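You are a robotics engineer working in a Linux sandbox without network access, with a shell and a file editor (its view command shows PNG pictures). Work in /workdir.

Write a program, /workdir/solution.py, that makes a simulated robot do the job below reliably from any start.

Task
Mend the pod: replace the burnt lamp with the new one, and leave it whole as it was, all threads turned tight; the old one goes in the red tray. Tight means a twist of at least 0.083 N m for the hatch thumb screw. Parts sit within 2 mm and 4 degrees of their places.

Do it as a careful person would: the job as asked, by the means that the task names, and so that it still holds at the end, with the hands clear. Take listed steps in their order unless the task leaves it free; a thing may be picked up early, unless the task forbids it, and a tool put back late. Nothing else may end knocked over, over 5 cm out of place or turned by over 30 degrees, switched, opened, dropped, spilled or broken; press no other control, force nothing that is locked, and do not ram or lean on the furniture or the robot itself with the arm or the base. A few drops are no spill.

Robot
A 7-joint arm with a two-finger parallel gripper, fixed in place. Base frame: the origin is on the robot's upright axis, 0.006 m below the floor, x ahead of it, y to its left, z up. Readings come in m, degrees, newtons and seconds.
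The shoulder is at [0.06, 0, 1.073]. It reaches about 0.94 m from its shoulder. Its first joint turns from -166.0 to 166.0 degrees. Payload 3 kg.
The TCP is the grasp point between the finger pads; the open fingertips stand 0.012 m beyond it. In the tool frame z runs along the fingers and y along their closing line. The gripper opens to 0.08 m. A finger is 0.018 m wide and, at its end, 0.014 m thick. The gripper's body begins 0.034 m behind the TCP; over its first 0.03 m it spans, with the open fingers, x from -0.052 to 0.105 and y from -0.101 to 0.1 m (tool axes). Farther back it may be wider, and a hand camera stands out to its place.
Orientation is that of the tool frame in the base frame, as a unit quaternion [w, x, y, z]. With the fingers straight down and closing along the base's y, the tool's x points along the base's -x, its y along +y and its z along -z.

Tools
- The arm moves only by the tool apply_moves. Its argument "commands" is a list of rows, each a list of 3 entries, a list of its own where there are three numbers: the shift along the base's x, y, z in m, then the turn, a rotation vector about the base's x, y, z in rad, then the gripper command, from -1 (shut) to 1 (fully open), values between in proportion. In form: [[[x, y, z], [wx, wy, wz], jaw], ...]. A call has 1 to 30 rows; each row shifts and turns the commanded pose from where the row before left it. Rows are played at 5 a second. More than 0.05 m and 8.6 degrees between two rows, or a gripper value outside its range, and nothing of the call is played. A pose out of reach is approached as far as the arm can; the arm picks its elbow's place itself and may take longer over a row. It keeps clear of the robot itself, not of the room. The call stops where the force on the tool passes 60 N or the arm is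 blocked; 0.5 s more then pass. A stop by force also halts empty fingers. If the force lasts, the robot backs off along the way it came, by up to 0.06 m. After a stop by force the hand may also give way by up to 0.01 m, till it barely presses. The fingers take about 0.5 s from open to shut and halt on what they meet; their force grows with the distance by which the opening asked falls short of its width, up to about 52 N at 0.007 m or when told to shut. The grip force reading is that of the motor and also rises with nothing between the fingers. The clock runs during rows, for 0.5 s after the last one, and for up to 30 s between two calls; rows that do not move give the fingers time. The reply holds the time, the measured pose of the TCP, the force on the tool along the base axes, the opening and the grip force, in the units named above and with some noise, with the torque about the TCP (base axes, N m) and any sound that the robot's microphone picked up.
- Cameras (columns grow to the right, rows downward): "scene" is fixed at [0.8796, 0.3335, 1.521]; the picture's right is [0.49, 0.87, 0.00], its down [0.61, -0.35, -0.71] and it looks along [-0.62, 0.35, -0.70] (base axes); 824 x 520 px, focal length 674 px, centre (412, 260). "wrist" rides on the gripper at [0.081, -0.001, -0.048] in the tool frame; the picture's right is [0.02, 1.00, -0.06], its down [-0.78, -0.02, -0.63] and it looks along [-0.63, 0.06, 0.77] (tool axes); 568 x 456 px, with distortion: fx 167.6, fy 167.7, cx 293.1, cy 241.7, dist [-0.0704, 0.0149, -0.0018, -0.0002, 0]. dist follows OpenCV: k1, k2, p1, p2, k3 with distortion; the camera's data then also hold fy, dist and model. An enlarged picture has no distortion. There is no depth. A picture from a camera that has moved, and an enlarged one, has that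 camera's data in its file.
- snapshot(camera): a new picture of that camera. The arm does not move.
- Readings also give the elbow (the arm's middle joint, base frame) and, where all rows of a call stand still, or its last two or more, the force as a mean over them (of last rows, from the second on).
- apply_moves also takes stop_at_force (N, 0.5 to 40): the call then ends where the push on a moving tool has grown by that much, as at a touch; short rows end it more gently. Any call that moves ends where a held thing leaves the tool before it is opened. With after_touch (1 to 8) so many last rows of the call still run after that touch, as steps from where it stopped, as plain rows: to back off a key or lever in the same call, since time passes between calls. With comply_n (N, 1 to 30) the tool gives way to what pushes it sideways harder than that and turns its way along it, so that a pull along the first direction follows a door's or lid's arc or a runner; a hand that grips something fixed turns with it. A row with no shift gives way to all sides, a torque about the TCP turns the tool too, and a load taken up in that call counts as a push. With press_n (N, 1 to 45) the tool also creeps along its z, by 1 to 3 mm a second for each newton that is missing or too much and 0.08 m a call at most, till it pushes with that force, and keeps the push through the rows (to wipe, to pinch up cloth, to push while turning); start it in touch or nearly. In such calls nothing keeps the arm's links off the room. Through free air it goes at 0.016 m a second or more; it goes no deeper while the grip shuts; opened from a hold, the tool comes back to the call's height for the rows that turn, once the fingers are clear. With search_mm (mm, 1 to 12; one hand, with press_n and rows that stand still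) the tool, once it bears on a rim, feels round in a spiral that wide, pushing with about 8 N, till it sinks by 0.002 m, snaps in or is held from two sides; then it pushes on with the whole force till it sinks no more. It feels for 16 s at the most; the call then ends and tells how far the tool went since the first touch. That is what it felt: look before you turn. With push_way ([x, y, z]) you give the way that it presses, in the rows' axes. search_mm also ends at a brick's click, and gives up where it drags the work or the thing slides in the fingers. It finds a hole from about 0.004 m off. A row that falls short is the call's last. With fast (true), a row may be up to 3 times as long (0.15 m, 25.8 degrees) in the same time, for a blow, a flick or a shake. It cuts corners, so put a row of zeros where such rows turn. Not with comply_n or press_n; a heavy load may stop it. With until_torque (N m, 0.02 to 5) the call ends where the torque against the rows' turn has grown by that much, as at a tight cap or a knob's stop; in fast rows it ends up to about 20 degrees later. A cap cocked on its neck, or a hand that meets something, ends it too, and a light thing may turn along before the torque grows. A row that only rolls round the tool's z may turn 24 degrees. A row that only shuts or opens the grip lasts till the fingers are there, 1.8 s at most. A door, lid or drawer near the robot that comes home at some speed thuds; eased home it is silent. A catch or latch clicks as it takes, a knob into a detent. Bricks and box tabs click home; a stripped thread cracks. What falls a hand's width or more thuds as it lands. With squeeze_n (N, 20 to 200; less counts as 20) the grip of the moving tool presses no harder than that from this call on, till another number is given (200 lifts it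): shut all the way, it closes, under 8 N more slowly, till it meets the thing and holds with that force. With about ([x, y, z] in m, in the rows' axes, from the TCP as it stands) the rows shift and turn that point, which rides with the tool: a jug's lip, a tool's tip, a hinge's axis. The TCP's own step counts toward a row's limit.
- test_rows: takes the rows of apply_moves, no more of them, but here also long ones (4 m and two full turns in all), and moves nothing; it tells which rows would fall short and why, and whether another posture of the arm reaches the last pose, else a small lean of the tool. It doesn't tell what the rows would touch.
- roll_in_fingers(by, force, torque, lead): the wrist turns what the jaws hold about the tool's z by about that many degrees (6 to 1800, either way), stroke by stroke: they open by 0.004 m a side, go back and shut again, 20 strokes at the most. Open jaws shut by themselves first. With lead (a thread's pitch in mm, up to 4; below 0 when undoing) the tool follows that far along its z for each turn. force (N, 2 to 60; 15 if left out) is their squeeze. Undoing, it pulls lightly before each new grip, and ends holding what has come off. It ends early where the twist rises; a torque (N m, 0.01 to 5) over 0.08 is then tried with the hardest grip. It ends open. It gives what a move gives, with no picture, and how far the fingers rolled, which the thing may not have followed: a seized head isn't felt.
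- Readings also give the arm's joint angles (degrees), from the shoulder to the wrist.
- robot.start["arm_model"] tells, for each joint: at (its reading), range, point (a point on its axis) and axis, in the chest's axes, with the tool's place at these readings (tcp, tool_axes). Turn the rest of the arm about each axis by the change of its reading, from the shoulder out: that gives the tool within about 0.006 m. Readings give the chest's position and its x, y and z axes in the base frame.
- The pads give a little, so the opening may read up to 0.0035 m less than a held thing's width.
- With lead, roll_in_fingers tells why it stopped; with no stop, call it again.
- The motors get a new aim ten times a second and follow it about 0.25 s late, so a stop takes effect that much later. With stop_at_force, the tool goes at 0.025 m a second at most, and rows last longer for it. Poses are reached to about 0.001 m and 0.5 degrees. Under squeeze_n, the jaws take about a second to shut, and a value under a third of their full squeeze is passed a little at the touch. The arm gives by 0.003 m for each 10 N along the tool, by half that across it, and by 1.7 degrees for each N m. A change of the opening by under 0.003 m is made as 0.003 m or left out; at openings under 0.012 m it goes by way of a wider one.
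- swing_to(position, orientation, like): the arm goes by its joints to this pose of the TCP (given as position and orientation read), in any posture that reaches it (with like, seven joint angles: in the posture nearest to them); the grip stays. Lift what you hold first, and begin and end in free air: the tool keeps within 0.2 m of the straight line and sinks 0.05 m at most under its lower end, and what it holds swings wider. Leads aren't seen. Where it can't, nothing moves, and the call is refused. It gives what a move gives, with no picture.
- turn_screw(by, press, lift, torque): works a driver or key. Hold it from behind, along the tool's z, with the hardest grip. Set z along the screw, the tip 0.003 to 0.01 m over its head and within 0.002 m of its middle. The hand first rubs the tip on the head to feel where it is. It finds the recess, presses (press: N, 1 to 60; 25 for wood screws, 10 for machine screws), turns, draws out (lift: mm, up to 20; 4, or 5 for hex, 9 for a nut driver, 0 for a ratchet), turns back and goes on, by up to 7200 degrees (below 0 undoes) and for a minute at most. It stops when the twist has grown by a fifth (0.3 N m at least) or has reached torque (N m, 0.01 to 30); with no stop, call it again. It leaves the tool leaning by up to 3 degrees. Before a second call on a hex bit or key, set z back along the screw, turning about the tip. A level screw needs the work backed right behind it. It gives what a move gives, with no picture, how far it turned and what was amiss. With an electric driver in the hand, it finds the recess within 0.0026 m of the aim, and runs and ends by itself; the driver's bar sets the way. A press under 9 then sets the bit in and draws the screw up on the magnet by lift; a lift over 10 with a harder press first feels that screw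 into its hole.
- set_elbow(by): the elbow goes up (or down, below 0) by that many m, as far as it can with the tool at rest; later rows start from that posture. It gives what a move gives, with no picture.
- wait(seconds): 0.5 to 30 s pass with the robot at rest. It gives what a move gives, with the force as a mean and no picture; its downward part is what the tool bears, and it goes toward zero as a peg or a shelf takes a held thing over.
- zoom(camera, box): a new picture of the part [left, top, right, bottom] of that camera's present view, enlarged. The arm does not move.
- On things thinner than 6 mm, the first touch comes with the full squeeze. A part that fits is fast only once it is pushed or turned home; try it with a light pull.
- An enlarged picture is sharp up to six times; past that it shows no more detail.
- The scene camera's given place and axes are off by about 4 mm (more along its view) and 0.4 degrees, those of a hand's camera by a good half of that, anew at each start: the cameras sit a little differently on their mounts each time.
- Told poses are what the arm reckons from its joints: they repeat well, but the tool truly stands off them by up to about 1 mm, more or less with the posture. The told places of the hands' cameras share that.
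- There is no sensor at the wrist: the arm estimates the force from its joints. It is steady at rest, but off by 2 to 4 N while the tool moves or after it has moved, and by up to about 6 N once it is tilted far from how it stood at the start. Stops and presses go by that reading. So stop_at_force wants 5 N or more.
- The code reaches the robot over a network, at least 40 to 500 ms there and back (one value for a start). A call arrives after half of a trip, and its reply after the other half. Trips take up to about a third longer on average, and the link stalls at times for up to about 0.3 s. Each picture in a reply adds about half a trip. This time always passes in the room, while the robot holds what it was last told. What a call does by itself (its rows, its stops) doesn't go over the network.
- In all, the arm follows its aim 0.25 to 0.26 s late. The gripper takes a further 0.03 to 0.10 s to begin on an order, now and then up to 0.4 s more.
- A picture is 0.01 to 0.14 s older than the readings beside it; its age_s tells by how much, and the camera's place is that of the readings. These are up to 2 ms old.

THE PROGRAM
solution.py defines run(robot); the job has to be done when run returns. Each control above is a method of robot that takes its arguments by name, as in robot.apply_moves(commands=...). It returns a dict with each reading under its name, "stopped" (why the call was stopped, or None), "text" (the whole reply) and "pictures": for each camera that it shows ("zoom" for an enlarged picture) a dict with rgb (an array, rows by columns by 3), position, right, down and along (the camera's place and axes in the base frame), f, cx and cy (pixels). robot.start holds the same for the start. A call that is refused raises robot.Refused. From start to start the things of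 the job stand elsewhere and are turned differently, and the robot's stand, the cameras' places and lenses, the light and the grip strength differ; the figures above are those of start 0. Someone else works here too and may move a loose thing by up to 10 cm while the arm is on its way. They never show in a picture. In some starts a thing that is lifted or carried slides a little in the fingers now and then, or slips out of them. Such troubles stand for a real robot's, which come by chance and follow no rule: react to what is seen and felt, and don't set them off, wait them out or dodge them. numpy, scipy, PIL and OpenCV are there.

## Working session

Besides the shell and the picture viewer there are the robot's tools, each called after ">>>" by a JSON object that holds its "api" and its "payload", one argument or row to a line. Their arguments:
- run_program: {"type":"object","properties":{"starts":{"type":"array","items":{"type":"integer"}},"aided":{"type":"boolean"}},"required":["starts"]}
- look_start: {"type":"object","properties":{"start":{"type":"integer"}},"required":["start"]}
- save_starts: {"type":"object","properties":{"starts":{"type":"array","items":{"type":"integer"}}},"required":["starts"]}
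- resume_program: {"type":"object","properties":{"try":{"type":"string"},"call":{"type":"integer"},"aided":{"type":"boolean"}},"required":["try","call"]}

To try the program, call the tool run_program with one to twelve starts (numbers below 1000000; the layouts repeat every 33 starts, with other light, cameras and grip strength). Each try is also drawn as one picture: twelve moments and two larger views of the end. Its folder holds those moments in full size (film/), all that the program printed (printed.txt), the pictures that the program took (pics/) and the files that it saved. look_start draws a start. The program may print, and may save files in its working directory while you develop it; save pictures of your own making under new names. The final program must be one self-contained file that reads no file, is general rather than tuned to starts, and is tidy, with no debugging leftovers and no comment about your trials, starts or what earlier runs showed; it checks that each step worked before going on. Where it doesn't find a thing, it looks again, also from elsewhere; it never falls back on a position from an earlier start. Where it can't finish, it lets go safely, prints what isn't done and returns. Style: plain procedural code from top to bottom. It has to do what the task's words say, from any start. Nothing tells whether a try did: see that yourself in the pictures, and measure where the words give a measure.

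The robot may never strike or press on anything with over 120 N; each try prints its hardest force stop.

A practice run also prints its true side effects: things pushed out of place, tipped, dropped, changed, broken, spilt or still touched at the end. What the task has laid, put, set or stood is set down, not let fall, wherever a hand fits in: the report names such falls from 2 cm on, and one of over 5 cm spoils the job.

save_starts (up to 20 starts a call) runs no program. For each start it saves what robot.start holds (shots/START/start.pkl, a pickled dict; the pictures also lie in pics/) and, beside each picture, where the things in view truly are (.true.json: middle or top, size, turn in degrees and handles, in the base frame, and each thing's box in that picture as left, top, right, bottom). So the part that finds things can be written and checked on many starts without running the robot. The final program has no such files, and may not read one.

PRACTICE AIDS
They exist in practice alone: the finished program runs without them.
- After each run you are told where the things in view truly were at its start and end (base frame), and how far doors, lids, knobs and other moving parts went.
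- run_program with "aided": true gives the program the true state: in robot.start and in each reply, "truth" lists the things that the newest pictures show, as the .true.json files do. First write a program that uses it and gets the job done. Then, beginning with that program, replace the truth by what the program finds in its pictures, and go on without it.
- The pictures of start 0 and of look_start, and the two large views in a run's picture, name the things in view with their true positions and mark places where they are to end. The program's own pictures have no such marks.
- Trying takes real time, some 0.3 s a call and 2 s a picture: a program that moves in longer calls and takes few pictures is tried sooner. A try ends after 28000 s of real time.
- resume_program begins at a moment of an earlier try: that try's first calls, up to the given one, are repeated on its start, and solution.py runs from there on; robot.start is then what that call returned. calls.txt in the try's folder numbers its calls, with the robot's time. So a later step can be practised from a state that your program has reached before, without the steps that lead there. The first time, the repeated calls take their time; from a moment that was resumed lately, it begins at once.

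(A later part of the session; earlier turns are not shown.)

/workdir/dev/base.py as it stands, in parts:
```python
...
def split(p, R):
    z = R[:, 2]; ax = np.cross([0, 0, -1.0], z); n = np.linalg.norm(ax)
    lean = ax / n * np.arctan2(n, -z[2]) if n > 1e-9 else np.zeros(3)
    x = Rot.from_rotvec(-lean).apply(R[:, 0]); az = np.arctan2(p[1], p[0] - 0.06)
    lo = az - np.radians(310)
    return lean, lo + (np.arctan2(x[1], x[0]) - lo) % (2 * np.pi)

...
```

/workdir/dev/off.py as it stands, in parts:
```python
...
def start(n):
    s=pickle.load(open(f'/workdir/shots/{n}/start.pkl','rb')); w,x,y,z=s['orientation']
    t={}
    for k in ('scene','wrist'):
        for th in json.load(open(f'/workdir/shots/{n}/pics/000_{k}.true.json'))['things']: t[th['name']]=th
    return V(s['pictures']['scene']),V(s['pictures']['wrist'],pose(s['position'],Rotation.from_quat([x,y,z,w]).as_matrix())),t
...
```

```bash
cd /workdir && cat src/5_steps.py
```

```text
# ------------------------------------------------------- taking and leaving

def grip(T, opening, width):
    """Goes in along the fingers to the pose and shuts them; True where they then hold a thing of that width."""
    open_to(opening)
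    settle(T @ pose((0, 0, -0.015)))
    if feel(T) and apart(hand(), T) > 2.5 * MM:
        feel(T, force=8)
    if apart(hand(), T) < 2.5 * MM and length(turn_between(hand(), T)) < np.radians(4):
        shut()
        if holds(width):
            return True
        open_to(opening)
    move(T @ pose((0, 0, -0.03)), 0.01)
    return False


def squared(T):
    """The pose in the tool frame of a thing that lay at T, once the flat pads have turned it square."""
    held = inverse(hand()) @ T
    across = held[:3, np.abs(held[1, :3]).argmax()]
    return swung(held, np.array([0, 0, 8 * MM]), np.cross(across * np.sign(across[1]), (0, 1, 0)))


def let_go():
    open_to(max(0.022, JOB["reading"]["width"] + 0.008))
    move(JOB["aim"] @ pose((0, 0, -0.025)), 0.01)


def in_hand(held, parts, width, radius):
    """Measures a held thing whose pose in the tool frame is about that; gives it anew, or None."""
    if held is None or not holds(width):
        return None
    view = close_up((hand() @ held)[:3, 3], radius)
    T, share = fit([view], hand() @ held, parts, IN_FINGERS)
    if share < 0.65:
        guesses = [hand() @ pose(shift, turn((0, pitch, 0))) @ held
                   for shift in corners((-6, 0, 6), [0], (0, 4)) for pitch in (-0.15, 0, 0.15)]
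        T, share = best_fit(fit([view], T, parts, IN_FINGERS) for T in guesses)
    return inverse(hand()) @ T if share > 0.45 else None


def set_down(goal):
    """Lowers what is held till it rests, at about the goal or under it, and lets go."""
    if not empty():
        move(raised(goal, 0.012), 0.01)
    for _ in range(3):
        if empty() or not feel(raised(goal, -0.012), 1 * MM, 6) or hand()[2, 3] < goal[2, 3] + 3 * MM:
            break
    move(raised(JOB["aim"], 0.5 * MM))
    let_go()


# ---------------------------------------------------------- the thumb screw

def reach_screw(yaw=0):
    """Looks at the screw and puts the open fingers round its head; gives its height over home, or None."""
    open_to(0.028)
    height = see_screw(JOB["view"]) if see_pod(HANDLE) else None
    if height is None:
        return None
    T = leaned(fingers_down(on(JOB["pod"], SCREW_TOP)[:3, 3] + (height + 3 * MM) * UP,
                            yaw_of(JOB["pod"]) + np.radians(yaw)))
    settle(raised(T, 0.016))
    return None if feel(T, 2 * MM) and feel(T, force=8) else height


def spin(by, **options):
    """Runs the screw in or out between the fingers; gives why that stopped early."""
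    reading = call("roll_in_fingers", by=float(by), lead=float(np.sign(by) * THREAD_PITCH / MM), **options)
    JOB["aim"] = hand()
    JOB["jaw"] = -1.0 if reading["width"] < 0.018 else reading["width"] / 0.04 - 1
    return reading["stopped"] or ""


def twist(way, force):
    """Gives the screw a quarter turn in or out with the hardest grip, pressing the pod down; True where it held fast.

    It holds fast where the wrist feels it twice, or where it drags the pod round on the board.
    """
    shut()
    press(force)
    before, stops, dragged = JOB["pod"], 0, False
    for _ in range(6):
        if dragged or not holds(SCREW_WIDTH):
            break
        arc = [JOB["aim"] @ pose(rotation=turn(way * np.radians(2.5 * k) * UP)) for k in range(1, 7)]
        stops += not follow(arc, press_n=force, until_torque=0.25)
        follow_pod(HANDLE)
        dragged = -way * turn_between(before, JOB["pod"])[2] > np.radians(3)
    press(1)
    let_go()
    return dragged or stops >= 2


def undo_screw():
    """Breaks the screw loose and runs it out till it comes off its thread or rises no more."""
    for force in (8, 18, 30):
        if reach_screw(-45) is not None and not twist(-1, force):
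            break
    before = 0.0
    for _ in range(9):
        height = reach_screw()
        if height is None:
            continue
        if "come off" in spin(-1800, force=30):
            feel(raised(JOB["aim"], -3 * MM), 0.7 * MM, 5)
        elif before < 3.5 * MM or height > before + 0.7 * MM:
            before = height
            continue
        let_go()
        return True
    return False


def tighten_screw():
    """Runs the screw home, gives it a hard twist, and checks that it then stands the full torque."""
    twisted = False
    for _ in range(14):
        height = reach_screw()
        if height is None:
            continue
        if "torque" not in spin(min(1800, 360 * (max(height, 0) / THREAD_PITCH + 1)), force=20, torque=TIGHT):
            continue
        if twisted and height < 1.2 * MM:
            return True
        height = reach_screw(45)
        twisted = height is not None and height < 1.2 * MM
        if twisted:
            twist(1, 8)
        elif height is not None:
            spin(-360, force=30)
    return False


# ---------------------------------------------------------------- the hatch

def lift_hatch(hatch):
    """Takes the hatch by its handle and lifts it clear; gives its pose in the tool frame, or None."""
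    travel(pulled_in(fingers_down(np.r_[hatch[:2, 3], max(hatch[2, 3], JOB["pod"][2, 3]) + 0.04], yaw_of(hatch))))
    hatch, share = fit([close_up(hatch[:3, 3], 0.075)], hatch, HATCH, SLIDES)
    T = hatch_grip(hatch)
    if share < 0.45 or T is None or not grip(T, 0.026, HANDLE_WIDTH):
        return None
    held = squared(hatch)
    if move(raised(JOB["aim"], 0.012), 1.5 * MM):
        move(raised(JOB["aim"], 0.02), 4 * MM)
    held = in_hand(held, HELD_HATCH, HANDLE_WIDTH, 0.075)
    if held is None:
        set_down(T)
    return held


def take_hatch_off():
    """Stands the hatch, with the loose screw in its hole, on the board beside the pod."""
    hatch = JOB["pod"]
    for _ in range(5):
        spot = free_spot(59, 25, [fingers_down(39 * MM * UP, 0)], [(5, -76, 0), (5, 76, 0)])
        hatch = find_hatch(hatch) if see_pod([]) else None
        if spot is None or hatch is None:
            return False
        held = lift_hatch(hatch)
        if held is None:
            continue
        if apart(hatch, JOB["pod"]) < 2 * MM and nose_shift() > 6 * MM:     # the pod still hangs on the screw
            set_down(hatch @ inverse(held))
            undo_screw()
            continue
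        place = on(spot, HATCH_DEPTH * UP)
        travel(raised(place, 0.02) @ inverse(held), 0.047)
        now = in_hand(held, HELD_HATCH, HANDLE_WIDTH, 0.075)
        set_down(place @ inverse(held if now is None else now))
        hatch = find_hatch(hand() @ held)
        if hatch is None:
            return False
        if hatch[2, 3] < JOB["pod"][2, 3] - 0.03 and tilt_of(hatch) < 20:
            JOB["hatch"] = hatch
            return True
    return False


def lower_hatch(held):
    """Tucks the hatch into the bay, nose end first; True where it came down to its seat."""
    nose = np.array([56.5 * MM, 0, -HATCH_DEPTH]) * JOB["size"]
    stations = (-2, 24, 3.5), (-2, 12.5, 3.5), (1.6, 12.5, 3.5), (1.2, 10, 0), (0.6, 8, 0), (0.6, -3, 0)
    way = [leaned(JOB["pod"] @ pose((x * MM, 0, z * MM * JOB["size"]))
                  @ swung(np.eye(4), nose, (0, np.radians(pitch), 0)) @ inverse(held)) for x, z, pitch in stations]
    settle(way[0])
    for T in way[1:]:
        if feel(T, 0.8 * MM, 8):
            break
    return holds(HANDLE_WIDTH) and (hand() @ held)[2, 3] < JOB["pod"][2, 3] + 1.5 * MM


def put_hatch_back():
    hatch = JOB.pop("hatch")
    for _ in range(7):
        hatch = find_hatch(hatch) if see_pod([]) else None
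        if hatch is None:
            return False
        if apart(hatch, JOB["pod"]) < 1.8 * MM and length(turn_between(hatch, JOB["pod"])) < np.radians(2):
            return True
        held = lift_hatch(hatch)
        if held is None:
            continue
        for _ in range(3):
            travel(leaned(raised(JOB["pod"], 0.035) @ inverse(held)))
            hatch = hand() @ held
            if not holds(HANDLE_WIDTH) or not (nose_shift() < 1.3 * MM or see_pod([], 0, -60)):
                break
            now = in_hand(held, HELD_HATCH, HANDLE_WIDTH, 0.075)
            held = held if now is None else now
            if lower_hatch(held):
                break
        let_go()
    return False


# ---------------------------------------------------------------- the lamps

def pry_lamp_out():
    """Levers the burnt lamp off its blade, as a straight pull would lift the pod; gives its pose in the tool frame."""
    if not see_pod(POST, -30):
        return None
    seat = on(JOB["pod"], SEAT)
    lamp, share = fit([close_up(seat[:3, 3], 0.04)], seat, BURNT_LAMP, SLIDES)
    if share < 0.5 or not grip(leaned(fingers_down(lamp[:3, 3] + 19 * MM * UP, yaw_of(seat))), 0.026, LAMP_WIDTH):
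        return None
    held = inverse(hand()) @ lamp
    JOB["heard"] = ""
    heel, start = on(lamp, (-16 * MM, 0, 0))[:3, 3], JOB["aim"]
    for degrees in range(2, 27, 2):
        if "pop" not in JOB["heard"] and holds(LAMP_WIDTH):
            follow([swung(start, heel, -np.radians(degrees - k) * seat[:3, 1]) for k in (1, 0)])
    if move(raised(JOB["aim"], 0.008), 2 * MM):
        move(raised(start, 0.03), 5 * MM)
    if not holds(LAMP_WIDTH):
        let_go()
        return None
    return held


def pick_lamp(lamp, plan, burnt):
    """Takes up a loose lamp; gives its pose in the tool frame, or None."""
    if plan is None:
        return None
    T, width, opening = plan
    travel(T @ pose((0, 0, -0.035)))
    now, share = fit_lamp([close_up(lamp[:3, 3], 0.04)], lamp, burnt, SLIDES)
    T = now @ inverse(lamp) @ T
    if share < 0.4 or not grip(T, opening, width):
        return None
    if (T[:3, 0] + 0.1 * T[:3, 1]) @ now[:3, 0] < 0:
        now = now @ level_pose((0, 0, 0), np.pi)
    held = squared(now)
    move(T @ pose((0, 0, -0.025)), 6 * MM)
    if not holds(width):
        let_go()
        return None
    return held


def lay_in_tray():
    points = obstacles()
    points = points[length(points - JOB["tray"][:3, 3]) > 0.06]
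    options = [leaned(fingers_down(JOB["tray"][:3, 3] + 11 * MM * UP, np.radians(yaw))) for yaw in range(0, 360, 10)]
    goal = max(filter(wrist_allows, options), key=lambda T: min(0.02, gap_to(hand_boxes(0.03), T, points))
               - 0.002 * length(turn_between(T, JOB["aim"])))
    travel(raised(goal, 0.07))
    if not empty() and not (see_tray(snapshot("wrist")) or find_tray()):
        return False
    goal[:2, 3] = JOB["tray"][:2, 3]
    if not empty():
        travel(leaned(raised(goal, 0.03)), 0)
    if holds(LAMP_LENGTH):      # fingers this wide apart have no room to open under the rim
        feel(leaned(raised(goal, 0.008)))
        let_go()
    else:
        set_down(leaned(goal))
    return True


def scrap_burnt_lamp():
    if not find_tray():
        return False
    held = pry_lamp_out()
    for _ in range(6):
        if held is not None and not lay_in_tray():
            return False
        lamp = find_lamp(hand()[:3, 3], True)
        if lamp is None:
            return False
        see_tray(snapshot("wrist"))
        if in_tray(on(lamp, LAMP_MIDDLE)[:3, 3], -8 * MM):
            return True
        seated = apart(lamp, on(JOB["pod"], SEAT)) < 2.5 * MM
        held = pry_lamp_out() if seated else pick_lamp(lamp, lamp_grip(lamp), True)
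    return False


def move_lamp_aside(held, spot):
    """Sets a lamp down on a free spot, where it can be taken anew."""
    goal = spot @ righting(held)
    travel(raised(goal, 0.03), 0.06)
    set_down(goal)


def push_home():
    JOB["heard"] = ""
    for force in (10, 20, 30, 38, 45):
        if "snap" not in JOB["heard"]:
            press(force)
    press(1)


def press_lamp_down(lamp):
    """Pushes a lamp that stands too high on its blade home with the shut fingertips."""
    T = leaned(fingers_down(on(lamp, LAMP_TOP)[:3, 3], yaw_of(JOB["pod"])) @ pose((0, 0, -FINGERTIP)))
    open_to(0)
    settle(raised(T, 0.008))
    feel(raised(T, -0.006), 1 * MM)
    push_home()
    let_go()


def plug_lamp_in(held):
    held = pose(held[:3, 3] * [1, 0, 1]) @ fingers_down((0, 0, 0), 0)
    if travel(pulled_in(over_pod(-35, 0, 60))) and see_pod(POST + placed(SOCKET, SEAT), -35):
        seat = on(JOB["pod"], SEAT)
        for height in (0.016, 0.009):
            now = in_hand(held, NEW_LAMP, LAMP_WIDTH, 0.03)
            held = held if now is None else now
            if holds(LAMP_WIDTH):
                settle(leaned(raised(seat, height) @ inverse(held)))
        if holds(LAMP_WIDTH):
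            feel(leaned(seat @ inverse(held)), 1 * MM)
        if holds(LAMP_WIDTH):
            push_home()
    let_go()


def fit_new_lamp():
    near, pressed = carry(JOB["pod"], (0.2, -0.05, 0)), False
    for _ in range(10):
        lamp = find_lamp(near, False)
        if lamp is None:
            return False
        near = lamp[:3, 3]
        if in_bay(near) and see_pod(POST, -30):
            off = near - on(JOB["pod"], SEAT)[:3, 3]
            if length(off) < 1.5 * MM and tilt_of(lamp) < 3:
                return True
            if length(off[:2]) < 1.5 * MM and tilt_of(lamp) < 8 and not pressed:
                press_lamp_down(lamp)
                pressed = True
                continue
        pressed = False
        plan = lamp_grip(lamp, to_right=tilt_of(lamp) > 45)
        if plan is None:
            return False
        square = plan[1] == LAMP_WIDTH and (inverse(plan[0]) @ lamp)[2, 2] < -np.cos(np.radians(4))
        spot = None if square else lamp_spot(inverse(plan[0]) @ lamp)
        if spot is None and not square:
            return False
        held = pick_lamp(lamp, plan, False)
        if held is not None:
            plug_lamp_in(held) if square else move_lamp_aside(held, spot)
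            near = hand()[:3, 3]
    return False


# ------------------------------------------------------------------ the job

def stand_clear():
    """Sets down what is still held and takes the open hand up."""
    if not empty() and hand()[2, 3] > JOB["pod"][2, 3] + 0.04:
        spot = lamp_spot(fingers_down(19 * MM * UP, 0))
        if spot is not None:
            travel(fingers_down(spot[:3, 3] + 0.06 * UP, yaw_of(spot)))
        feel(raised(JOB["aim"], board_height() - hand()[2, 3]), 3 * MM)
    if JOB["jaw"] == -1:
        let_go()
    move(pulled_in(raised(JOB["aim"], 0.1)))


def run(robot):
    JOB.clear()
    JOB.update(robot=robot, reading=robot.start, heard="", jaw=1.0, size=1.0, mount=np.eye(4),
               clutter=np.zeros((0, 3)))
    JOB["shoulder"] = np.add(robot.start["chest position"], robot.start["arm_model"]["point"][1])
    JOB["wrist middle"] = np.mean(robot.start["arm_model"]["range"][6])
    JOB["aim"] = hand()
    JOB["lens"] = snapshot("wrist")
    steps = [("find the pod", survey),
             ("undo the thumb screw", undo_screw),
             ("take the hatch off", take_hatch_off),
             ("put the burnt lamp in the red tray", scrap_burnt_lamp),
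             ("fit the new lamp", fit_new_lamp),
             ("put the hatch back", put_hatch_back),
             ("tighten the thumb screw", tighten_screw)]
    try:
        while steps and steps[0][1]():
            steps.pop(0)
    except robot.Refused as refusal:
        print("The robot refused a call:", refusal)
    print("Not done: " + "; ".join(name for name, _ in steps) if steps else "The pod is mended.")
    stand_clear()
```

```bash
cd /workdir && ls runs/032_start319 runs/032_start319/pics | head -50; head -c 2500 runs/032_start319/calls.txt; echo; cat dev/build.py; cat dev/debug*.py 2>/dev/null | head -150; ls dev
```

```text
runs/032_start319:
calls.txt
film
film.png
fits.pkl
job_19_undo_screw.pkl
job_1_survey.pkl
log.txt
pics
printed.txt
solution.py

runs/032_start319/pics:
000_scene.json
000_scene.png
000_wrist.json
000_wrist.png
001_wrist.json
001_wrist.png
002_scene.json
002_scene.png
005_wrist.json
005_wrist.png
006_zoom.json
006_zoom.png
008_zoom.json
008_zoom.png
010_zoom.json
010_zoom.png
013_zoom.json
013_zoom.png
015_zoom.json
015_zoom.png
017_zoom.json
017_zoom.png
019_zoom.json
019_zoom.png
022_wrist.json
022_wrist.png
025_zoom.json
025_zoom.png
050_zoom.json
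050_zoom.png
070_zoom.json
070_zoom.png
086_zoom.json
086_zoom.png
102_zoom.json
102_zoom.png
117_zoom.json
1 0.1 s snapshot
2 0.5 s snapshot
3 8.9 s apply_moves
4 9.1 s snapshot
5 10.9 s zoom
6 11.9 s apply_moves
7 12.2 s zoom
8 13.3 s apply_moves
9 13.5 s zoom
10 14.5 s apply_moves
11 14.7 s zoom
12 15.7 s apply_moves
13 15.9 s zoom
14 16.9 s apply_moves
15 17.2 s zoom
16 18.2 s apply_moves
17 18.4 s zoom
18 21.1 s apply_moves
19 21.4 s snapshot
20 22.9 s apply_moves
21 24.1 s apply_moves
22 24.3 s zoom
23 25.4 s apply_moves
24 32.1 s apply_moves
25 38.8 s apply_moves
26 45.5 s apply_moves
27 52.2 s apply_moves
28 59.0 s apply_moves
29 65.7 s apply_moves
30 69.8 s apply_moves
31 71.7 s apply_moves
32 72.8 s apply_moves
33 74.7 s apply_moves
34 76.6 s apply_moves
35 77.9 s apply_moves
36 79.7 s apply_moves
37 81.0 s apply_moves
38 82.1 s apply_moves
39 82.3 s zoom
40 83.5 s apply_moves
41 90.2 s apply_moves
42 96.9 s apply_moves
43 103.6 s apply_moves
44 110.3 s apply_moves
45 117.0 s apply_moves
46 123.7 s apply_moves
47 128.0 s apply_moves
48 130.2 s roll_in_fingers
49 131.5 s apply_moves
50 132.6 s apply_moves
51 132.8 s zoom
52 134.0 s apply_moves
53 140.7 s apply_moves
54 147.4 s apply_moves
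55 154.1 s apply_moves
56 160.9 s apply_moves
57 167.6 s apply_moves
58 174.3 s apply_moves
59 178.6 s apply_moves
60 181.1 s roll_in_fingers
61 182.4 s apply_moves
62 183.5 s apply_moves
63 183.7 s zoom
64 184.9 s apply_moves
65 191.6 s apply_moves
66 198.3 s apply_moves
67 205.0 s apply_moves
68 211.7 s apply_moves
69 218.4 s apply_moves
70 225.1 s apply_moves
71 229.4 s apply_moves
72 231.6 s roll_in_fingers
73 232.9 s apply_moves
74 234.0 s apply_moves
75 234.2 s zoom
76 235.4 s apply_moves
77 242.1 s apply_moves
78 248.8 s apply_moves
79 255.5 s apply_moves
80 262.2 s apply_moves
81 268.9 s apply_moves
82 275.6 s apply_moves
83 279.9 s apply_moves
84 282.4 s roll_in_fingers
85 283.7 s apply_moves
86 284.9 s apply_moves
87 285.1 s zoom
88 286.2 s apply_moves
89 292.9 s apply_moves
90 299.6 s apply_moves
91 306.4 s apply_moves
92 313.1 s apply_moves
93 319.8 s apply_moves
94 326.5 s apply_moves
95 330.8 s apply_moves
96 333.3 s roll_in_fingers
97 334.6 s apply_moves
98 335.8 s apply_moves
99 335.9 s zoom
100 337.1 s apply_moves
101 343.9 s apply_moves
102 350.6 s apply_moves
103 357.3 s apply_moves
104 364.0 s apply_moves
105 370.7 s apply_moves
106 377.4 s apply_moves
107 381.7 s apply_moves
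108 384.2 s roll_in_fingers
109 385.6 s apply_moves
110 386.7 s apply_moves
111 386.9 s zoom
112 388.1 s apply_moves
113 394.8 s apply_moves
114 401.5 s apply_moves
115 408.2 s
import sys,glob,re,pickle
import numpy as np
src=''.join(open(f).read() for f in sorted(glob.glob('/workdir/src/[0-9]*.py')))
if len(sys.argv)>1 and sys.argv[1]=='clean':
    open('/workdir/solution.py','w').write(src); sys.exit()
names=re.findall(r'^def (\w+)',''.join(open(f).read() for f in sorted(glob.glob('/workdir/src/[4-9]*.py'))),re.M)
steps="survey undo_screw take_hatch_off scrap_burnt_lamp fit_new_lamp put_hatch_back tighten_screw".split()
skip=set(open('/workdir/dev/skip.txt').read().split())
quiet=[n for n in "see_screw see_tray lamp_grip hatch_grip measure_hatch measure_lamp nose_shift leaflet_points".split() if n in names]+['search']
loud=[n for n in names if n not in skip and n not in steps and n not in quiet]
res=b''; extra=''
if len(sys.argv)>2:
    J=pickle.load(open(sys.argv[1],'rb'))
    for k,v in J.items():
        if isinstance(v,dict) and 'log' in v: v['log']=np.zeros(v['log'].shape[:2]+(0,),np.float32)
    res=pickle.dumps(J); extra='\n'+open(sys.argv[2]).read()
open('/workdir/solution.py','w').write(src+'\n_LOUD=%r\n_QUIET=%r\n_SAVE=True\n_RESUME=%r\n'%(loud,quiet,res)+'_INJECT=%s\n'%__import__('os').environ.get('INJ','{}')+open('/workdir/dev/debug.py').read()+extra)


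# ======================= development wrapper =======================
import pickle as _pk, time as _tm, traceback as _tb
from PIL import Image as _Im
_D = {"n": 0, "k": 0, "truth": {}, "log": open("log.txt", "w"), "depth": 0}
def _log(*a):
    print("  " * _D["depth"], *a, file=_D["log"], flush=True)
def _fmt(x):
    if isinstance(x, np.ndarray) and x.shape == (4, 4):
        e = Rotation.from_matrix(x[:3, :3] @ (np.diag([1., -1, -1]) if x[2, 2] < 0 else np.eye(3))).as_euler("ZYX", degrees=True)
        return "[%.1f %.1f %.1f|%.1f %.1f %.1f]" % (*(x[:3, 3] * 1000), *e)
    if isinstance(x, (tuple, list)) and len(x) < 7: return "(" + " ".join(_fmt(y) for y in x) + ")"
    if isinstance(x, (float, np.floating)): return "%.4f" % x
    if isinstance(x, np.ndarray): return str(np.round(x, 4).tolist()) if x.size < 5 else "arr%s" % (x.shape,)
    if isinstance(x, (dict, list)): return "."
    return str(x)
class _Proxy:
    def __init__(s, r): s.r = r; s.start = r.start; s.Refused = r.Refused
    def __getattr__(s, name):
        def f(**k):
            cut = None
            if name == "apply_moves" and _INJECT and not empty() and len(k) == 1:
                st = [f.name for f in _tb.extract_stack()]
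                step = [x for x in st if x in _INJECT]
                if step and "grip" not in st and not ("pry_lamp_out" in st and "move" not in st):
                    left = _D.setdefault("left", {})
                    if step[0] not in left:
                        left[step[0]] = np.random.default_rng(int(s.start["pictures"]["scene"]["rgb"].sum()) + len(step[0]) + _INJECT.get("seed", 0)).uniform(*_INJECT[step[0]]) / 1000
                    for i, row in enumerate(k["commands"]):
                        left[step[0]] -= np.linalg.norm(row[0])
                        if left[step[0]] < 0: cut = i; left[step[0]] = 1e9; break
            if cut is not None:
                rows = [list(x) for x in k["commands"][:cut + 2]]
                for row in rows[cut:]: row[2] = (JOB["reading"]["width"] + 0.005) / 0.04 - 1
                k["commands"] = rows
                s.r.apply_moves(commands=rows)
                r = s.r.apply_moves(commands=[[[0, 0, 0], [0, 0, 0], -1]] * 2)
                if r["width"] < 0.004:
                    r["stopped"] = "left the tool"; r["text"] += "\nstopped INJECTED: left the tool"
                else: _D["left"][step[0]] = 0.002; r["stopped"] = None; _log("inject failed")
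            else: r = getattr(s.r, name)(**k)
            _D["n"] += 1
            if "position" in r:
                w, x, y, z = r["orientation"]; T = pose(r["position"], Rotation.from_quat([x, y, z, w]).as_matrix())
                ex = [l[:70] for l in r["text"].split("\n") if l.split(":")[0] not in ("time","position","orientation","ft_force","torque","width","grip_force","joint angles","elbow","chest position","chest axes","mean force","stops so far","joints allow a turn about the tool's z of")]
                _log("#%d %s%s t%.0f" % (_D["n"], name[:4], {a: (len(b) if a == "commands" else b) for a, b in k.items()}.values().__repr__()[12:-1], r["time"]), "pod" + _fmt(inverse(JOB["pod"]) @ T) if "pod" in JOB else _fmt(T), "F", r["ft_force"], "T", r["torque"], "w%.1f" % (r["width"] * 1000), ex or "")
            t = r.get("truth")
            for th in (t["things"] if isinstance(t, dict) else t or []):
                if "centre" not in th or "duster" in th["name"]: continue
                v = (th["centre"], th.get("yaw"), th.get("tilt"), th.get("foot_top_z"))
                if _D["truth"].get(th["name"]) != v:
                    _D["truth"][th["name"]] = v; _log("      TRUE", th["name"], *v)
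            return r
        return f
def _wrap(name, quiet=False):
    g = globals()[name]
    def f(*a, **k):
        if name in _STEPS:
            _pk.dump({k: v for k, v in JOB.items() if k not in ("robot", "view")}, open("job_%d_%s.pkl" % (_D["n"], name), "wb")) if _SAVE else None
        if name == _INJECT.get("stop"): return False
        if not quiet: _log(">", name, "#%d" % _D["n"]); _D["depth"] += 1
        r = g(*a, **k)
        if not quiet: _D["depth"] -= 1
        _log("<", name, _fmt(r[:2] if name == "search" else r))
        return r
    globals()[name] = f
_fit = fit
def fit(views, T, parts, freedom, *a, **k):
    T2, share = _fit(views, T, parts, freedom, *a, **k)
    _D["k"] += 1
    who = [f.name for f in _tb.extract_stack()[:-1] if not f.name.startswith("<")][-1]
    _log("fit%d" % _D["k"], who, "%.2f" % share, _fmt(T2), "d", _fmt(inverse(T) @ T2), ("size %.4f mount %s" % (JOB["size"], _fmt(JOB["mount"]))) if k.get("calibrate") else "")
    _D.setdefault("fits", []).append(dict(k=_D["k"], views=[{a: b for a, b in v.items() if a != "log"} for v in views], T0=T, T=T2, parts=parts, freedom=freedom, share=share, size=JOB["size"], mount=JOB["mount"], args=a, who=who))
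    return T2, share
_view_of = view_of
def view_of(p, h):
    v = _view_of(p, h); v["call"] = _D["n"]
    _D.setdefault("views", {})[_D["n"]] = dict({a: b for a, b in v.items() if a != "log"}, job={k: JOB[k] for k in JOB if k not in ("robot", "view", "lens", "reading")}, truth=dict(_D["truth"]), stack=[f.name for f in _tb.extract_stack() if f.name != "f"])
    return v
_STEPS = "survey undo_screw take_hatch_off scrap_burnt_lamp fit_new_lamp put_hatch_back tighten_screw".split()
for _n in _STEPS + _LOUD: _wrap(_n)
for _n in _QUIET: _wrap(_n, True)
_run = run
def run(robot):
    t = _tm.process_time()
    try:
        if _RESUME:
            JOB.update(_pk.loads(_RESUME)); JOB["robot"] = _Proxy(robot); _after()
        else:
            _run(_Proxy(robot))
    except Exception:
        _log(_tb.format_exc()); print(_tb.format_exc()[-400:])
    _pk.dump((_D.get("fits"), _D.get("views")), open("fits.pkl", "wb"))
    print("calls", _D["n"], "sim %.0f" % JOB["reading"]["time"], "cpu %.0f" % (_tm.process_time() - t))
base.py
build.py
closed.pkl
debug.py
e1.py
e10.py
e2.py
e3.py
e4.py
e5.py
e6.py
e7.py
e8.py
e9.py
ed.py
ev.py
fit.py
geom.pkl
lg
mont.py
off.py
ov.py
rect.py
s1.py
s2.py
shape.py
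skip.txt
sl.py
t40.py
t41.py
t42.py
t43.py
t44.py
t45.py
t46.py
t47.py
t48.py
t49.py
t50.py
t51.py
t52.py
t53.py
t54.py
t55.py
tw.py
vw.py
x1.py
```

```bash
cd /workdir && cat runs/032_start319/printed.txt | head -20; cat runs/032_start319/pics/000_wrist.json; echo; cat runs/032_start319/pics/005_wrist.json; echo; dev/lg 032_start315 '> fit_new_lamp' | head -120
```

```text
Not done: undo the thumb screw; take the hatch off; put the burnt lamp in the red tray; fit the new lamp; put the hatch back; tighten the thumb screw
calls 147 sim 540 cpu 10
{"position": [-0.2538, 0.3719, 1.1158], "right": [-0.0557, 0.9955, -0.0768], "down": [0.7971, 0.0906, 0.597], "along": [0.6013, -0.0279, -0.7986], "f": 197.4, "cx": 282.2, "cy": 219.9, "fy": 197.8, "dist": [-0.0878, 0.0304, 0.0014, -0.0017, 0], "model": "radial", "age_s": 0.026}
{"position": [-0.0807, 0.4624, 1.0986], "right": [-0.6676, 0.7403, -0.0791], "down": [0.5635, 0.5719, 0.5961], "along": [0.4865, 0.3535, -0.799], "f": 197.4, "cx": 282.2, "cy": 219.9, "fy": 197.8, "dist": [-0.0878, 0.0304, 0.0014, -0.0017, 0], "model": "radial", "age_s": 0.043}
 > fit_new_lamp #143
 > find_lamp #143
 #144 appl[29] t412 pod[208.4 -30.7 129.0|-94.3] F [0.8 1.2 0.5] T [-0.12 -0.08 0.01] w22.6 
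 #146 appl[8] t415 pod[193.1 -19.2 48.6|-64.5 -0.0 0.3] F [-0.8 0.6 1.9] T [-0.02 -0.15 0.13] w22.6 
 #148 appl[19] t420 pod[196.1 -40.4 48.9|45.1 -0.2 0.2] F [-0.3 0.9 0.9] T [-0.05 -0.16 0.05] w22.6 
 fit57 fit_lamp 0.98 [507.6 677.0 740.6|169.0] d [0.0 -0.1 -5.1|0.1] 
 fit58 fit_lamp 0.97 [507.6 677.0 740.6|169.0] d [-0.2 -0.8 -2.6|0.2] 
 < measure_lamp ([507.6 677.0 740.6|169.0] 0.9798)
 < find_lamp [507.6 677.0 740.6|169.0]
 < lamp_grip ([505.7 677.0 759.6|-11.3 -8.4 1.6] 0.0151 0.0236)
 > lamp_spot #149
 > free_spot #149
 #150 appl[22] t427 pod[2.1 20.0 188.4|-79.1 -0.0 0.2] F [0.5 1.6 1.3] T [-0.15 -0.19 0.01] w22.6 
 < free_spot [112.4 650.7 740.3|-99.0]
 < lamp_spot [112.4 650.7 740.3|-99.0]
 > pick_lamp #151
 #152 appl[18] t433 pod[208.2 -22.1 -22.4|-2.3 -8.3 1.9] F [0.8 1.8 0.0] T [-0.2 -0.07 0.06] w22.6 
 TRUE white tray [0.764 1.028 0.743] -51.0 0 [0.73 0.757]
 fit59 fit_lamp 1.00 [507.6 676.8 740.6|168.9] d [-0.0 0.1 -0.0|-0.1] 
 > grip #153
 #154 appl[2] t434 pod[208.2 -22.2 -22.6|-2.3 -8.3 1.9] F [0.6 1.3 -0.7] T [-0.15 -0.14 0.07] w22.6 
 #155 appl[3] t436 pod[211.5 -22.1 -42.9|-2.3 -8.3 1.9] F [-1.8 1.7 0.5] T [-0.12 -0.31 0.09] w22.6 
 #156 appl[3] t438 pod[211.5 -22.3 -41.7|-2.4 -8.3 1.9] F [-0.7 2.5 0.0] T [-0.21 -0.28 0.08] w22.6 
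 #157 appl[3] t439 pod[211.4 -22.3 -41.7|-2.3 -8.3 1.9] F [-0.8 2.5 0.1] T [-0.21 -0.3 0.09] w22.6 
 #158 appl[3] t440 pod[212.2 -21.6 -41.6|-2.3 -8.7 1.4] F [-0.9 1.0 -2.3] T [-0.03 -0.28 0.03] w22.6 
 #159 appl[3] t442 pod[212.2 -21.6 -41.6|-2.3 -8.7 1.4] F [-0.8 1.0 -2.4] T [-0.03 -0.26 0.05] w22.6 
 #160 appl[10 6] t445 pod[214.0 -22.1 -56.4|-2.3 -8.3 1.6] F [-1.4 1.8 0.8] T [-0.29 -0.18 0.07] w22.6 
 #161 appl[2 20] t447 pod[214.0 -22.0 -56.2|-2.3 -8.3 1.6] F [-1.5 1.8 0.8] T [-0.3 -0.2 0.06] w15.1 
 TRUE new lamp [0.508 0.677 0.746] 169.0 0 [0.74 0.753]
 #162 appl[2 200] t448 pod[214.0 -22.0 -56.2|-2.3 -8.3 1.6] F [-1.5 1.8 0.8] T [-0.29 -0.21 0.08] w14.8 
 < grip True
 #163 appl[6] t450 pod[211.2 -22.5 -31.7|-2.3 -8.3 1.6] F [-0.7 1.9 0.9] T [-0.17 -0.18 -0.04] w14.8 
 TRUE new lamp [0.505 0.677 0.77] 169.0 0 [0.764 0.777]
 < pick_lamp [-0.5 -0.4 19.0|0.0 -8.3 -0.0]
 > move_lamp_aside #163
 #164 appl[26] t456 pod[-169.1 -106.8 -27.3|-90.0 -8.1 -0.1] F [-0.2 0.9 -0.2] T [-0.1 -0.19 0.04] w14.8 
 TRUE new lamp [0.113 0.651 0.775] 81.0 2 [0.768 0.782]
 > set_down #164
 #165 appl[3] t458 pod[-169.1 -106.7 -44.7|-90.0 -8.1 -0.1] F [1.2 0.5 1.2] T [0.08 0.0 -0.04] w14.8 
 TRUE new lamp [0.114 0.651 0.757] 81.0 2 [0.751 0.764]
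 #166 appl[25 6] t462 pod[-169.2 -105.8 -56.0|-90.0 -8.1 -0.1] F [-0.8 -0.3 3.0] T [0.02 -0.11 0.12] w14.8 ['stopped in row 15: the force on the tool changed by as much as was ask']
 TRUE new lamp [0.114 0.651 0.746] 81.0 2 [0.74 0.753]
 #167 appl[2] t463 pod[-170.0 -106.6 -55.8|-90.0 -8.1 -0.1] F [-0.6 0.7 1.6] T [0.01 -0.1 0.11] w14.8 
 TRUE new lamp [0.113 0.651 0.746] 81.0 2 [0.74 0.753]
 #168 appl[2] t465 pod[-169.9 -106.6 -55.9|-90.0 -8.1 -0.1] F [-0.7 0.8 1.6] T [-0.01 -0.11 0.12] w22.6 
 TRUE new lamp [0.109 0.652 0.746] 82.0 1 [0.74 0.753]
 #169 appl[4] t466 pod[-169.9 -103.2 -30.8|-90.0 -8.1 -0.1] F [-0.5 1.3 0.6] T [-0.16 -0.14 -0.08] w22.6 
 TRUE new lamp [0.11 0.655 0.771] 82.0 1 [0.765 0.778]
 < set_down None
 < move_lamp_aside None
 > find_lamp #169
 #170 appl[14] t470 pod[-172.0 -84.1 129.8|-65.8 0.0 -0.2] F [-1.8 -1.0 0.1] T [0.13 -0.38 0.11] w22.6 
 TRUE new lamp [0.111 0.675 0.932] 106.0 8 [0.923 0.941]
 #172 appl[20] t476 pod[208.5 -63.2 130.1|-95.2 -0.1 0.3] F [0.9 0.5 -1.0] T [-0.1 -0.01 0.07] w22.6 
 TRUE new lamp [0.49 0.638 0.932] 77.0 8 [0.923 0.941]
 #174 appl[13] t480 pod[3.6 -81.8 130.4|-80.4 -0.1 -0.1] F [-0.4 1.2 -0.7] T [-0.02 -0.07 0.07] w22.6 
 TRUE new lamp [0.285 0.65 0.932] 92.0 8 [0.924 0.941]
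 #176 appl[13] t484 pod[-202.0 -21.0 130.3|-64.0 0.1 0.1] F [-0.2 -1.0 0.5] T [0.04 -0.23 0.05] w22.6 
 TRUE new lamp [0.092 0.741 0.932] 109.0 8 [0.924 0.941]
 #178 appl[21] t490 pod[-574.7 -176.4 50.6|-3.8 -0.2 0.1] F [-0.9 -0.4 -0.7] T [0.07 -0.23 0.05] w22.6 
 TRUE new lamp [-0.298 0.644 0.853] 169.0 8 [0.844 0.861]
 #180 appl[19] t496 pod[-536.3 -207.1 50.7|105.9 -0.1 0.2] F [-0.9 1.0 -1.2] T [-0.16 -0.29 0.08] w22.6 
 TRUE new lamp [-0.261 0.612 0.853] -81.0 8 [0.844 0.861]
 < measure_lamp (None 0.0000)
 #182 appl[30] t503 pod[-9.4 30.7 129.8|-77.9 0.0 -0.2] F [-1.8 1.2 -1.5] T [-0.16 -0.38 0.11] w22.6 
 TRUE new lamp [0.29 0.763 0.932] 95.0 8 [0.923 0.941]
 < find_lamp None
 < fit_new_lamp False
 > stand_clear #183
 #184 appl[7] t506 pod[-11.7 12.4 230.3|-77.9 0.0 -0.2] F [0.3 -0.1 0.8] T [0.11 -0.12 0.02] w22.6 
 TRUE new lamp [0.285 0.746 1.032] 95.0 8 [1.023 1.041]
 < stand_clear None
```

View /workdir/runs/032_start319/film.png

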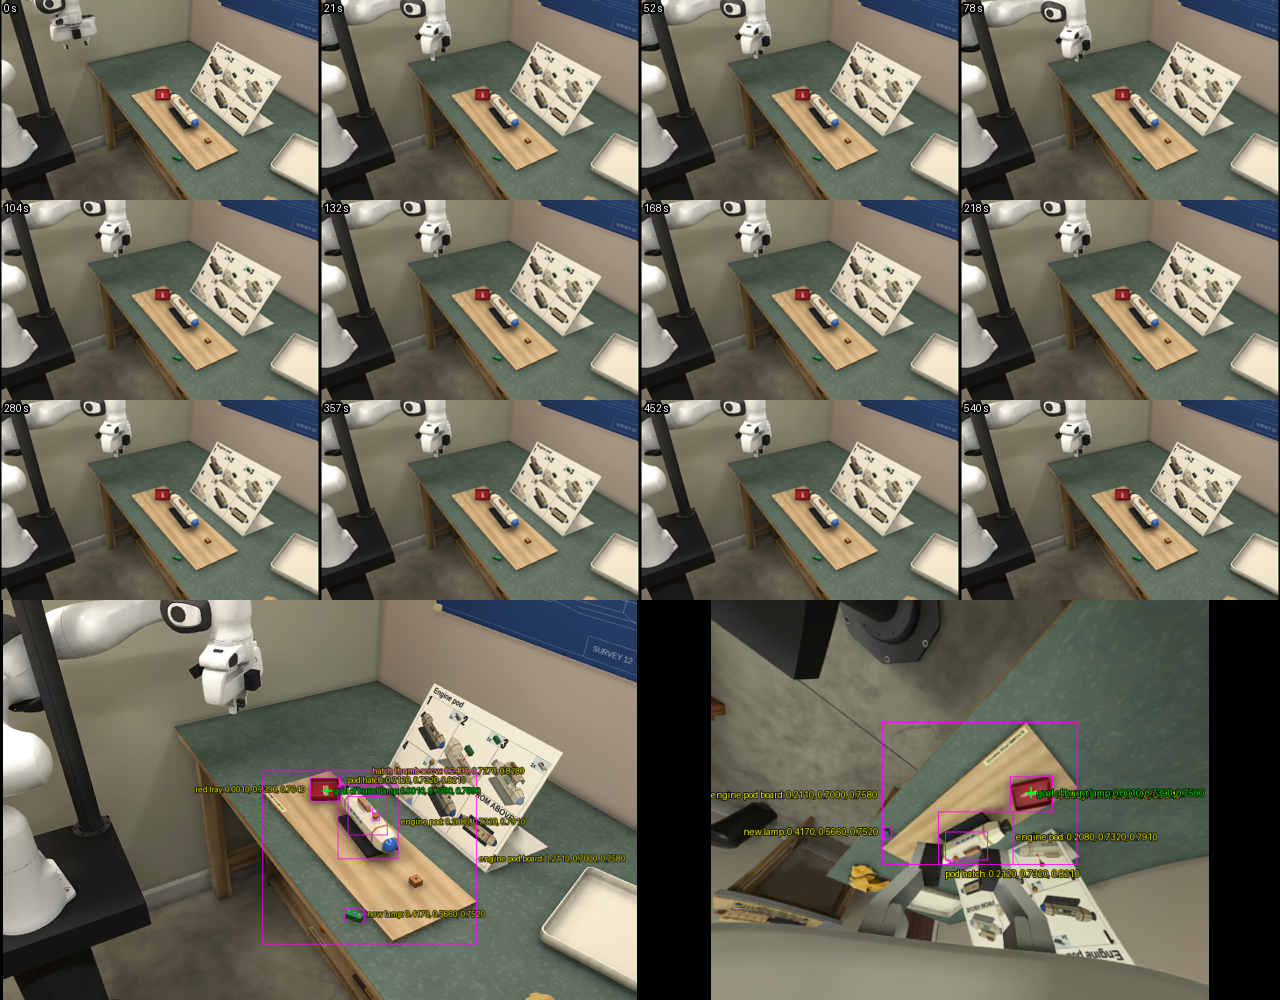

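>>> {"api": "save_starts", "payload": {
  "starts": [319,22,55]
}}

```text
shots/319: start.pkl, pics/000_scene.true.json, pics/000_wrist.true.json
shots/22: start.pkl, pics/000_scene.true.json, pics/000_wrist.true.json
shots/55: start.pkl, pics/000_scene.true.json, pics/000_wrist.true.json
```

```bash
cd /workdir && python -c "
import pickle,glob,numpy as np
rows=[]
for f in sorted(glob.glob('shots/*/start.pkl'),key=lambda s:int(s.split('/')[1])):
    s=pickle.load(open(f,'rb')); n=int(f.split('/')[1])
    print(n,n%33,np.round(s['position'],2),s['joint angles'],np.round(s['elbow'],2),np.round(s['pictures']['scene']['position'],2))
s=pickle.load(open('shots/319/start.pkl','rb')); print(s['arm_model']); print(s['text'])
"
cat > solution.py <<'E'
def run(robot):
    import numpy as np
    print(robot.start.get('text'))
    r=robot.apply_moves(commands=[[[0.02,0.02,0],[0,0,0.05],1]]*3)
    print(r['text'])
    r=robot.test_rows(commands=[[[0.2,0.2,0],[0,0,0.6],1]])
    print(r)
    r=robot.test_rows(commands=[[[0.0,0.2,0],[0,0,0.6],1],[[0.2,0,0],[0,0,0],1]])
    print(r)
E
```

```text
0 0 [0.1  0.36 1.07] [76.1, -33.3, 7.3, 150.6, 4.6, 62.5, 80.2] [ 0.02 -0.1   1.38] [0.88 0.33 1.52]
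1 1 [-0.11  0.45  1.1 ] [81.7, -14.8, 27.7, 129.3, 7.6, 64.1, 105.2] [ 0.02 -0.    1.4 ] [0.72 0.53 1.53]
2 2 [0.1  0.37 1.05] [75.8, -30.8, 7.6, 151.2, 4.5, 59.4, 80.1] [ 0.03 -0.09  1.39] [0.   0.31 1.69]
3 3 [0.36 0.38 1.1 ] [51.6, -11.8, 0.0, 127.7, 0.0, 64.1, 51.6] [0.07 0.01 1.4 ] [-0.02  0.78  1.47]
4 4 [0.35 0.14 1.06] [63.8, -49.6, -35.4, 156.1, -27.8, 70.2, 49.3] [ 0.02 -0.2   1.33] [-0.4   0.26  1.49]
5 5 [0.32 0.45 1.07] [58.9, -4.6, 1.6, 123.9, 0.1, 60.7, 60.3] [0.09 0.05 1.4 ] [0.79 0.47 1.63]
6 6 [0.35 0.38 1.05] [52.4, -10.2, 0.5, 132.7, 0.1, 57.5, 52.8] [0.07 0.02 1.4 ] [-0.4   0.44  1.51]
7 7 [0.48 0.04 1.07] [4.1, -20.7, 1.0, 141.6, 0.4, 59.1, 4.8] [ 0.03 -0.    1.4 ] [-0.02  0.67  1.44]
8 8 [0.05 0.45 1.08] [61.5, -20.5, 27.3, 136.1, 10.5, 62.7, 82.5] [ 0.01 -0.02  1.4 ] [0.92 0.36 1.34]
9 9 [0.35 0.43 1.07] [55.7, -3.8, 0.3, 123.3, 0.0, 60.6, 56.0] [0.09 0.05 1.39] [-0.15  0.48  1.61]
10 10 [0.07 0.49 1.05] [65.8, -10.0, 22.6, 131.8, 4.5, 57.5, 85.7] [0.04 0.03 1.4 ] [1.04 0.08 1.8 ]
11 11 [0.21 0.47 1.06] [72.2, -9.0, 0.2, 131.3, 0.0, 57.8, 72.4] [0.07 0.03 1.4 ] [ 0.51 -0.09  1.52]
12 12 [ 0.54 -0.02  1.05] [-0.6, -10.9, -1.8, 133.5, -0.4, 57.4, -2.0] [ 0.08 -0.    1.4 ] [ 1.08 -0.15  1.41]
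13 13 [0.29 0.39 1.12] [75.5, -19.1, -14.5, 131.5, -5.1, 67.0, 63.8] [ 0.07 -0.03  1.4 ] [0.82 0.31 1.5 ]
14 14 [-0.02  0.48  1.09] [52.7, -14.7, 43.6, 127.8, 11.3, 63.4, 90.3] [0.   0.02 1.39] [1.28 0.28 1.55]
15 15 [0.35 0.19 1.11] [31.9, -37.0, 1.0, 148.0, 0.6, 69.0, 32.5] [-0.05 -0.06  1.37] [0.26 0.83 1.46]
16 16 [0.24 0.44 1.06] [67.7, -11.5, 0.4, 132.7, 0.1, 58.7, 68.1] [0.07 0.02 1.4 ] [ 0.66 -0.21  1.51]
17 17 [0.21 0.41 1.04] [70.0, -16.7, 0.2, 141.2, 0.1, 55.5, 70.1] [ 0.06 -0.01  1.4 ] [0.86 0.22 1.9 ]
18 18 [-0.14  0.43  1.06] [103.7, -10.9, 11.0, 133.1, 2.5, 57.7, 113.3] [0.04 0.02 1.4 ] [0.68 0.12 1.38]
19 19 [0.47 0.13 1.01] [17.0, -16.1, 0.8, 145.9, 0.3, 50.3, 17.6] [ 0.05 -0.    1.4 ] [ 0.91 -0.16  1.51]
20 20 [0.37 0.31 1.1 ] [44.4, -19.5, 0.1, 135.8, 0.0, 63.9, 44.5] [ 0.04 -0.02  1.4 ] [0.74 0.39 1.55]
21 21 [0.1  0.41 1.1 ] [73.4, -25.5, 10.3, 139.9, 4.8, 65.4, 80.7] [ 0.03 -0.06  1.39] [0.66 0.3  1.52]
22 22 [-0.11  0.48  1.02] [43.4, -9.2, 64.9, 130.5, 10.3, 53.9, 101.9] [-0.    0.04  1.39] [0.83 0.03 1.75]
23 23 [-0.14  0.47  1.08] [82.3, -8.6, 29.6, 126.1, 4.8, 61.4, 109.3] [0.02 0.03 1.4 ] [1.14 0.43 1.69]
24 24 [ 0.55 -0.    1.12] [-0.1, -12.4, -0.4, 125.7, -0.2, 66.8, -0.4] [ 0.07 -0.    1.4 ] [-0.06  0.62  1.44]
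25 25 [0.22 0.4  1.06] [66.5, -19.6, 1.0, 141.6, 0.4, 58.0, 67.3] [ 0.05 -0.03  1.4 ] [-0.3   0.24  1.4 ]
26 26 [0.32 0.45 1.04] [58.9, -3.1, 0.8, 126.9, 0.0, 56.2, 59.7] [0.09 0.06 1.39] [-0.46  0.37  1.42]
27 27 [0.09 0.42 1.05] [73.2, -20.4, 12.6, 143.8, 5.2, 56.2, 82.0] [ 0.03 -0.03  1.4 ] [0.54 0.14 1.39]
28 28 [0.39 0.12 1.1 ] [19.6, -36.2, 0.2, 148.8, 0.1, 67.5, 19.6] [-0.05 -0.04  1.38] [-0.24  0.45  1.63]
29 29 [0.43 0.22 1.  ] [30.9, -14.6, 0.4, 145.3, 0.1, 49.3, 31.1] [0.06 0.   1.4 ] [ 1.14 -0.03  1.59]
30 30 [0.39 0.33 1.11] [44.5, -16.0, 0.7, 130.6, 0.2, 65.5, 45.1] [ 0.05 -0.    1.4 ] [ 0.73 -0.66  1.58]
31 31 [0.14 0.36 1.07] [77.0, -31.5, 1.3, 150.4, 0.7, 61.0, 77.7] [ 0.04 -0.09  1.39] [0.76 0.35 1.46]
32 32 [0.4  0.4  1.04] [49.2, -2.8, 0.6, 126.9, 0.0, 55.9, 49.8] [0.1  0.05 1.39] [0.88 0.63 1.48]
33 0 [0.24 0.49 1.04] [68.8, -3.1, 1.4, 126.9, 0.1, 56.2, 70.1] [0.08 0.06 1.39] [0.87 0.46 1.56]
34 1 [0.07 0.55 1.09] [87.0, -1.4, 2.0, 116.9, 0.1, 64.4, 88.9] [0.06 0.08 1.39] [0.7  0.52 1.52]
42 9 [0.42 0.22 1.03] [31.1, -19.5, 0.2, 146.4, 0.1, 53.2, 31.2] [ 0.04 -0.01  1.4 ] [0.67 0.19 1.65]
47 14 [0.09 0.46 1.02] [67.8, -12.2, 18.0, 139.7, 4.6, 52.0, 82.4] [0.04 0.02 1.4 ] [1.23 0.17 1.56]
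48 15 [0.38 0.39 1.09] [49.2, -9.0, 1.4, 126.2, 0.2, 62.8, 50.5] [0.08 0.03 1.4 ] [ 0.49 -0.6   1.61]
55 22 [-0.01  0.39  1.03] [61.0, -29.7, 38.3, 149.0, 21.5, 57.0, 83.5] [-0.03 -0.06  1.38] [ 0.93 -0.07  1.57]
66 0 [0.42 0.28 1.12] [36.7, -17.8, 1.0, 130.7, 0.3, 67.1, 37.5] [ 0.04 -0.01  1.4 ] [0.88 0.38 1.59]
67 1 [-0.14  0.37  1.1 ] [52.0, -43.8, 55.3, 136.3, 35.9, 75.5, 87.9] [-0.11 -0.1   1.33] [0.71 0.36 1.52]
75 9 [0.02 0.42 1.05] [59.2, -25.4, 34.9, 143.5, 16.7, 59.0, 82.7] [-0.02 -0.04  1.39] [0.82 0.34 1.49]
80 14 [0.29 0.39 1.12] [67.4, -18.8, -7.8, 131.5, -2.7, 67.1, 61.0] [ 0.06 -0.03  1.4 ] [0.94 0.34 1.43]
81 15 [0.41 0.07 1.02] [11.3, -30.1, 0.0, 156.0, 0.0, 54.2, 11.3] [-0.03 -0.02  1.39] [ 0.64 -0.43  1.35]
113 14 [0.34 0.42 1.07] [55.4, -6.7, 0.4, 126.8, 0.0, 59.9, 55.9] [0.08 0.04 1.4 ] [0.92 0.34 1.47]
146 14 [0.37 0.31 1.06] [45.1, -17.7, 0.0, 139.4, -0.1, 58.3, 45.0] [ 0.05 -0.01  1.4 ] [1.22 0.28 1.69]
319 22 [-0.16  0.38  1.06] [53.0, -39.6, 60.3, 137.3, 36.4, 69.4, 92.0] [-0.1  -0.09  1.34] [1.06 0.12 1.56]
1000 10 [0.07 0.38 1.02] [72.9, -27.0, 15.7, 152.9, 8.9, 53.5, 81.7] [ 0.02 -0.06  1.39] [0.92 0.06 1.35]
2000 20 [0.34 0.44 1.1 ] [57.0, -4.9, 0.5, 120.3, -0.1, 64.5, 57.4] [0.09 0.05 1.39] [0.79 0.32 1.48]
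3000 30 [0.41 0.21 1.04] [30.3, -22.8, 0.3, 146.6, 0.1, 56.3, 30.5] [ 0.02 -0.02  1.4 ] [ 0.76 -0.31  1.45]
4000 7 [0.45 0.02 1.09] [3.1, -28.7, 0.4, 145.0, 0.3, 63.6, 3.5] [-0.02 -0.    1.39] [-0.06  0.53  1.49]
50000 5 [0.28 0.43 1.07] [62.5, -11.8, 0.3, 131.7, 0.1, 60.0, 62.8] [0.07 0.02 1.4 ] [0.94 0.52 1.49]
60000 6 [0.34 0.31 1.12] [46.4, -24.4, 1.2, 137.2, 0.5, 67.2, 47.3] [ 0.02 -0.04  1.4 ] [-0.28  0.37  1.6 ]
700000 4 [-0.14  0.46  1.1 ] [81.8, -9.8, 29.8, 123.5, 5.5, 65.3, 109.1] [0.02 0.02 1.4 ] [0.69 0.14 1.46]
800000 14 [-0.13  0.44  1.07] [97.9, -11.5, 14.8, 130.7, 3.4, 60.5, 110.9] [0.04 0.01 1.4 ] [0.98 0.53 1.44]
{'at': [52.97, -39.59, 60.35, 137.33, 36.37, 69.39, 92.01], 'range': [[-164.0, 164.0], [-99.0, 99.0], [-164.0, 164.0], [6.0, 174.0], [-164.0, 164.0], [-33.0, 179.0], [-209.0, 119.0]], 'point': [[0.06, 0.0, 0.0], [0.06, 0.0, 0.0], [-0.0613, -0.1607, 0.2435], [-0.0996, -0.0925, 0.2695], [-0.1616, 0.2884, 0.1962], [-0.1616, 0.2884, 0.1962], [-0.1647, 0.3762, 0.0891]], 'axis': [[0.0, 0.0, 1.0], [-0.7983, 0.6023, 0.0], [-0.3838, -0.5087, 0.7707], [-0.7983, -0.2367, -0.5538], [-0.0323, 0.9351, -0.353], [-0.9994, -0.0341, 0.0013], [-0.0012, -0.0011, -1.0]], 'slides': [False, False, False, False, False, False, False], 'tcp': [-0.1649, 0.3761, -0.0109], 'tool_axes': [[-1.0, 0.001, 0.0012], [0.001, 1.0, -0.0011], [-0.0012, -0.0011, -1.0]]}
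time: 0.0
position: [-0.1649, 0.3761, 1.0621]
orientation: [-0.001, 0.001, 1.0, -0.001]
ft_force: [-0.1, -0.1, 0.1]
torque: [0.01, -0.01, 0.0]
width: 0.0801
grip_force: 0.1
joint angles: [53.0, -39.6, 60.3, 137.3, 36.4, 69.4, 92.0]
elbow: [-0.0999, -0.092, 1.343]
chest position: [0.0, 0.0002, 1.0728]
chest axes: [[1.0, 0.0, 0.0], [0.0, 1.0, 0.0], [0.0, 0.0, 1.0]]
```

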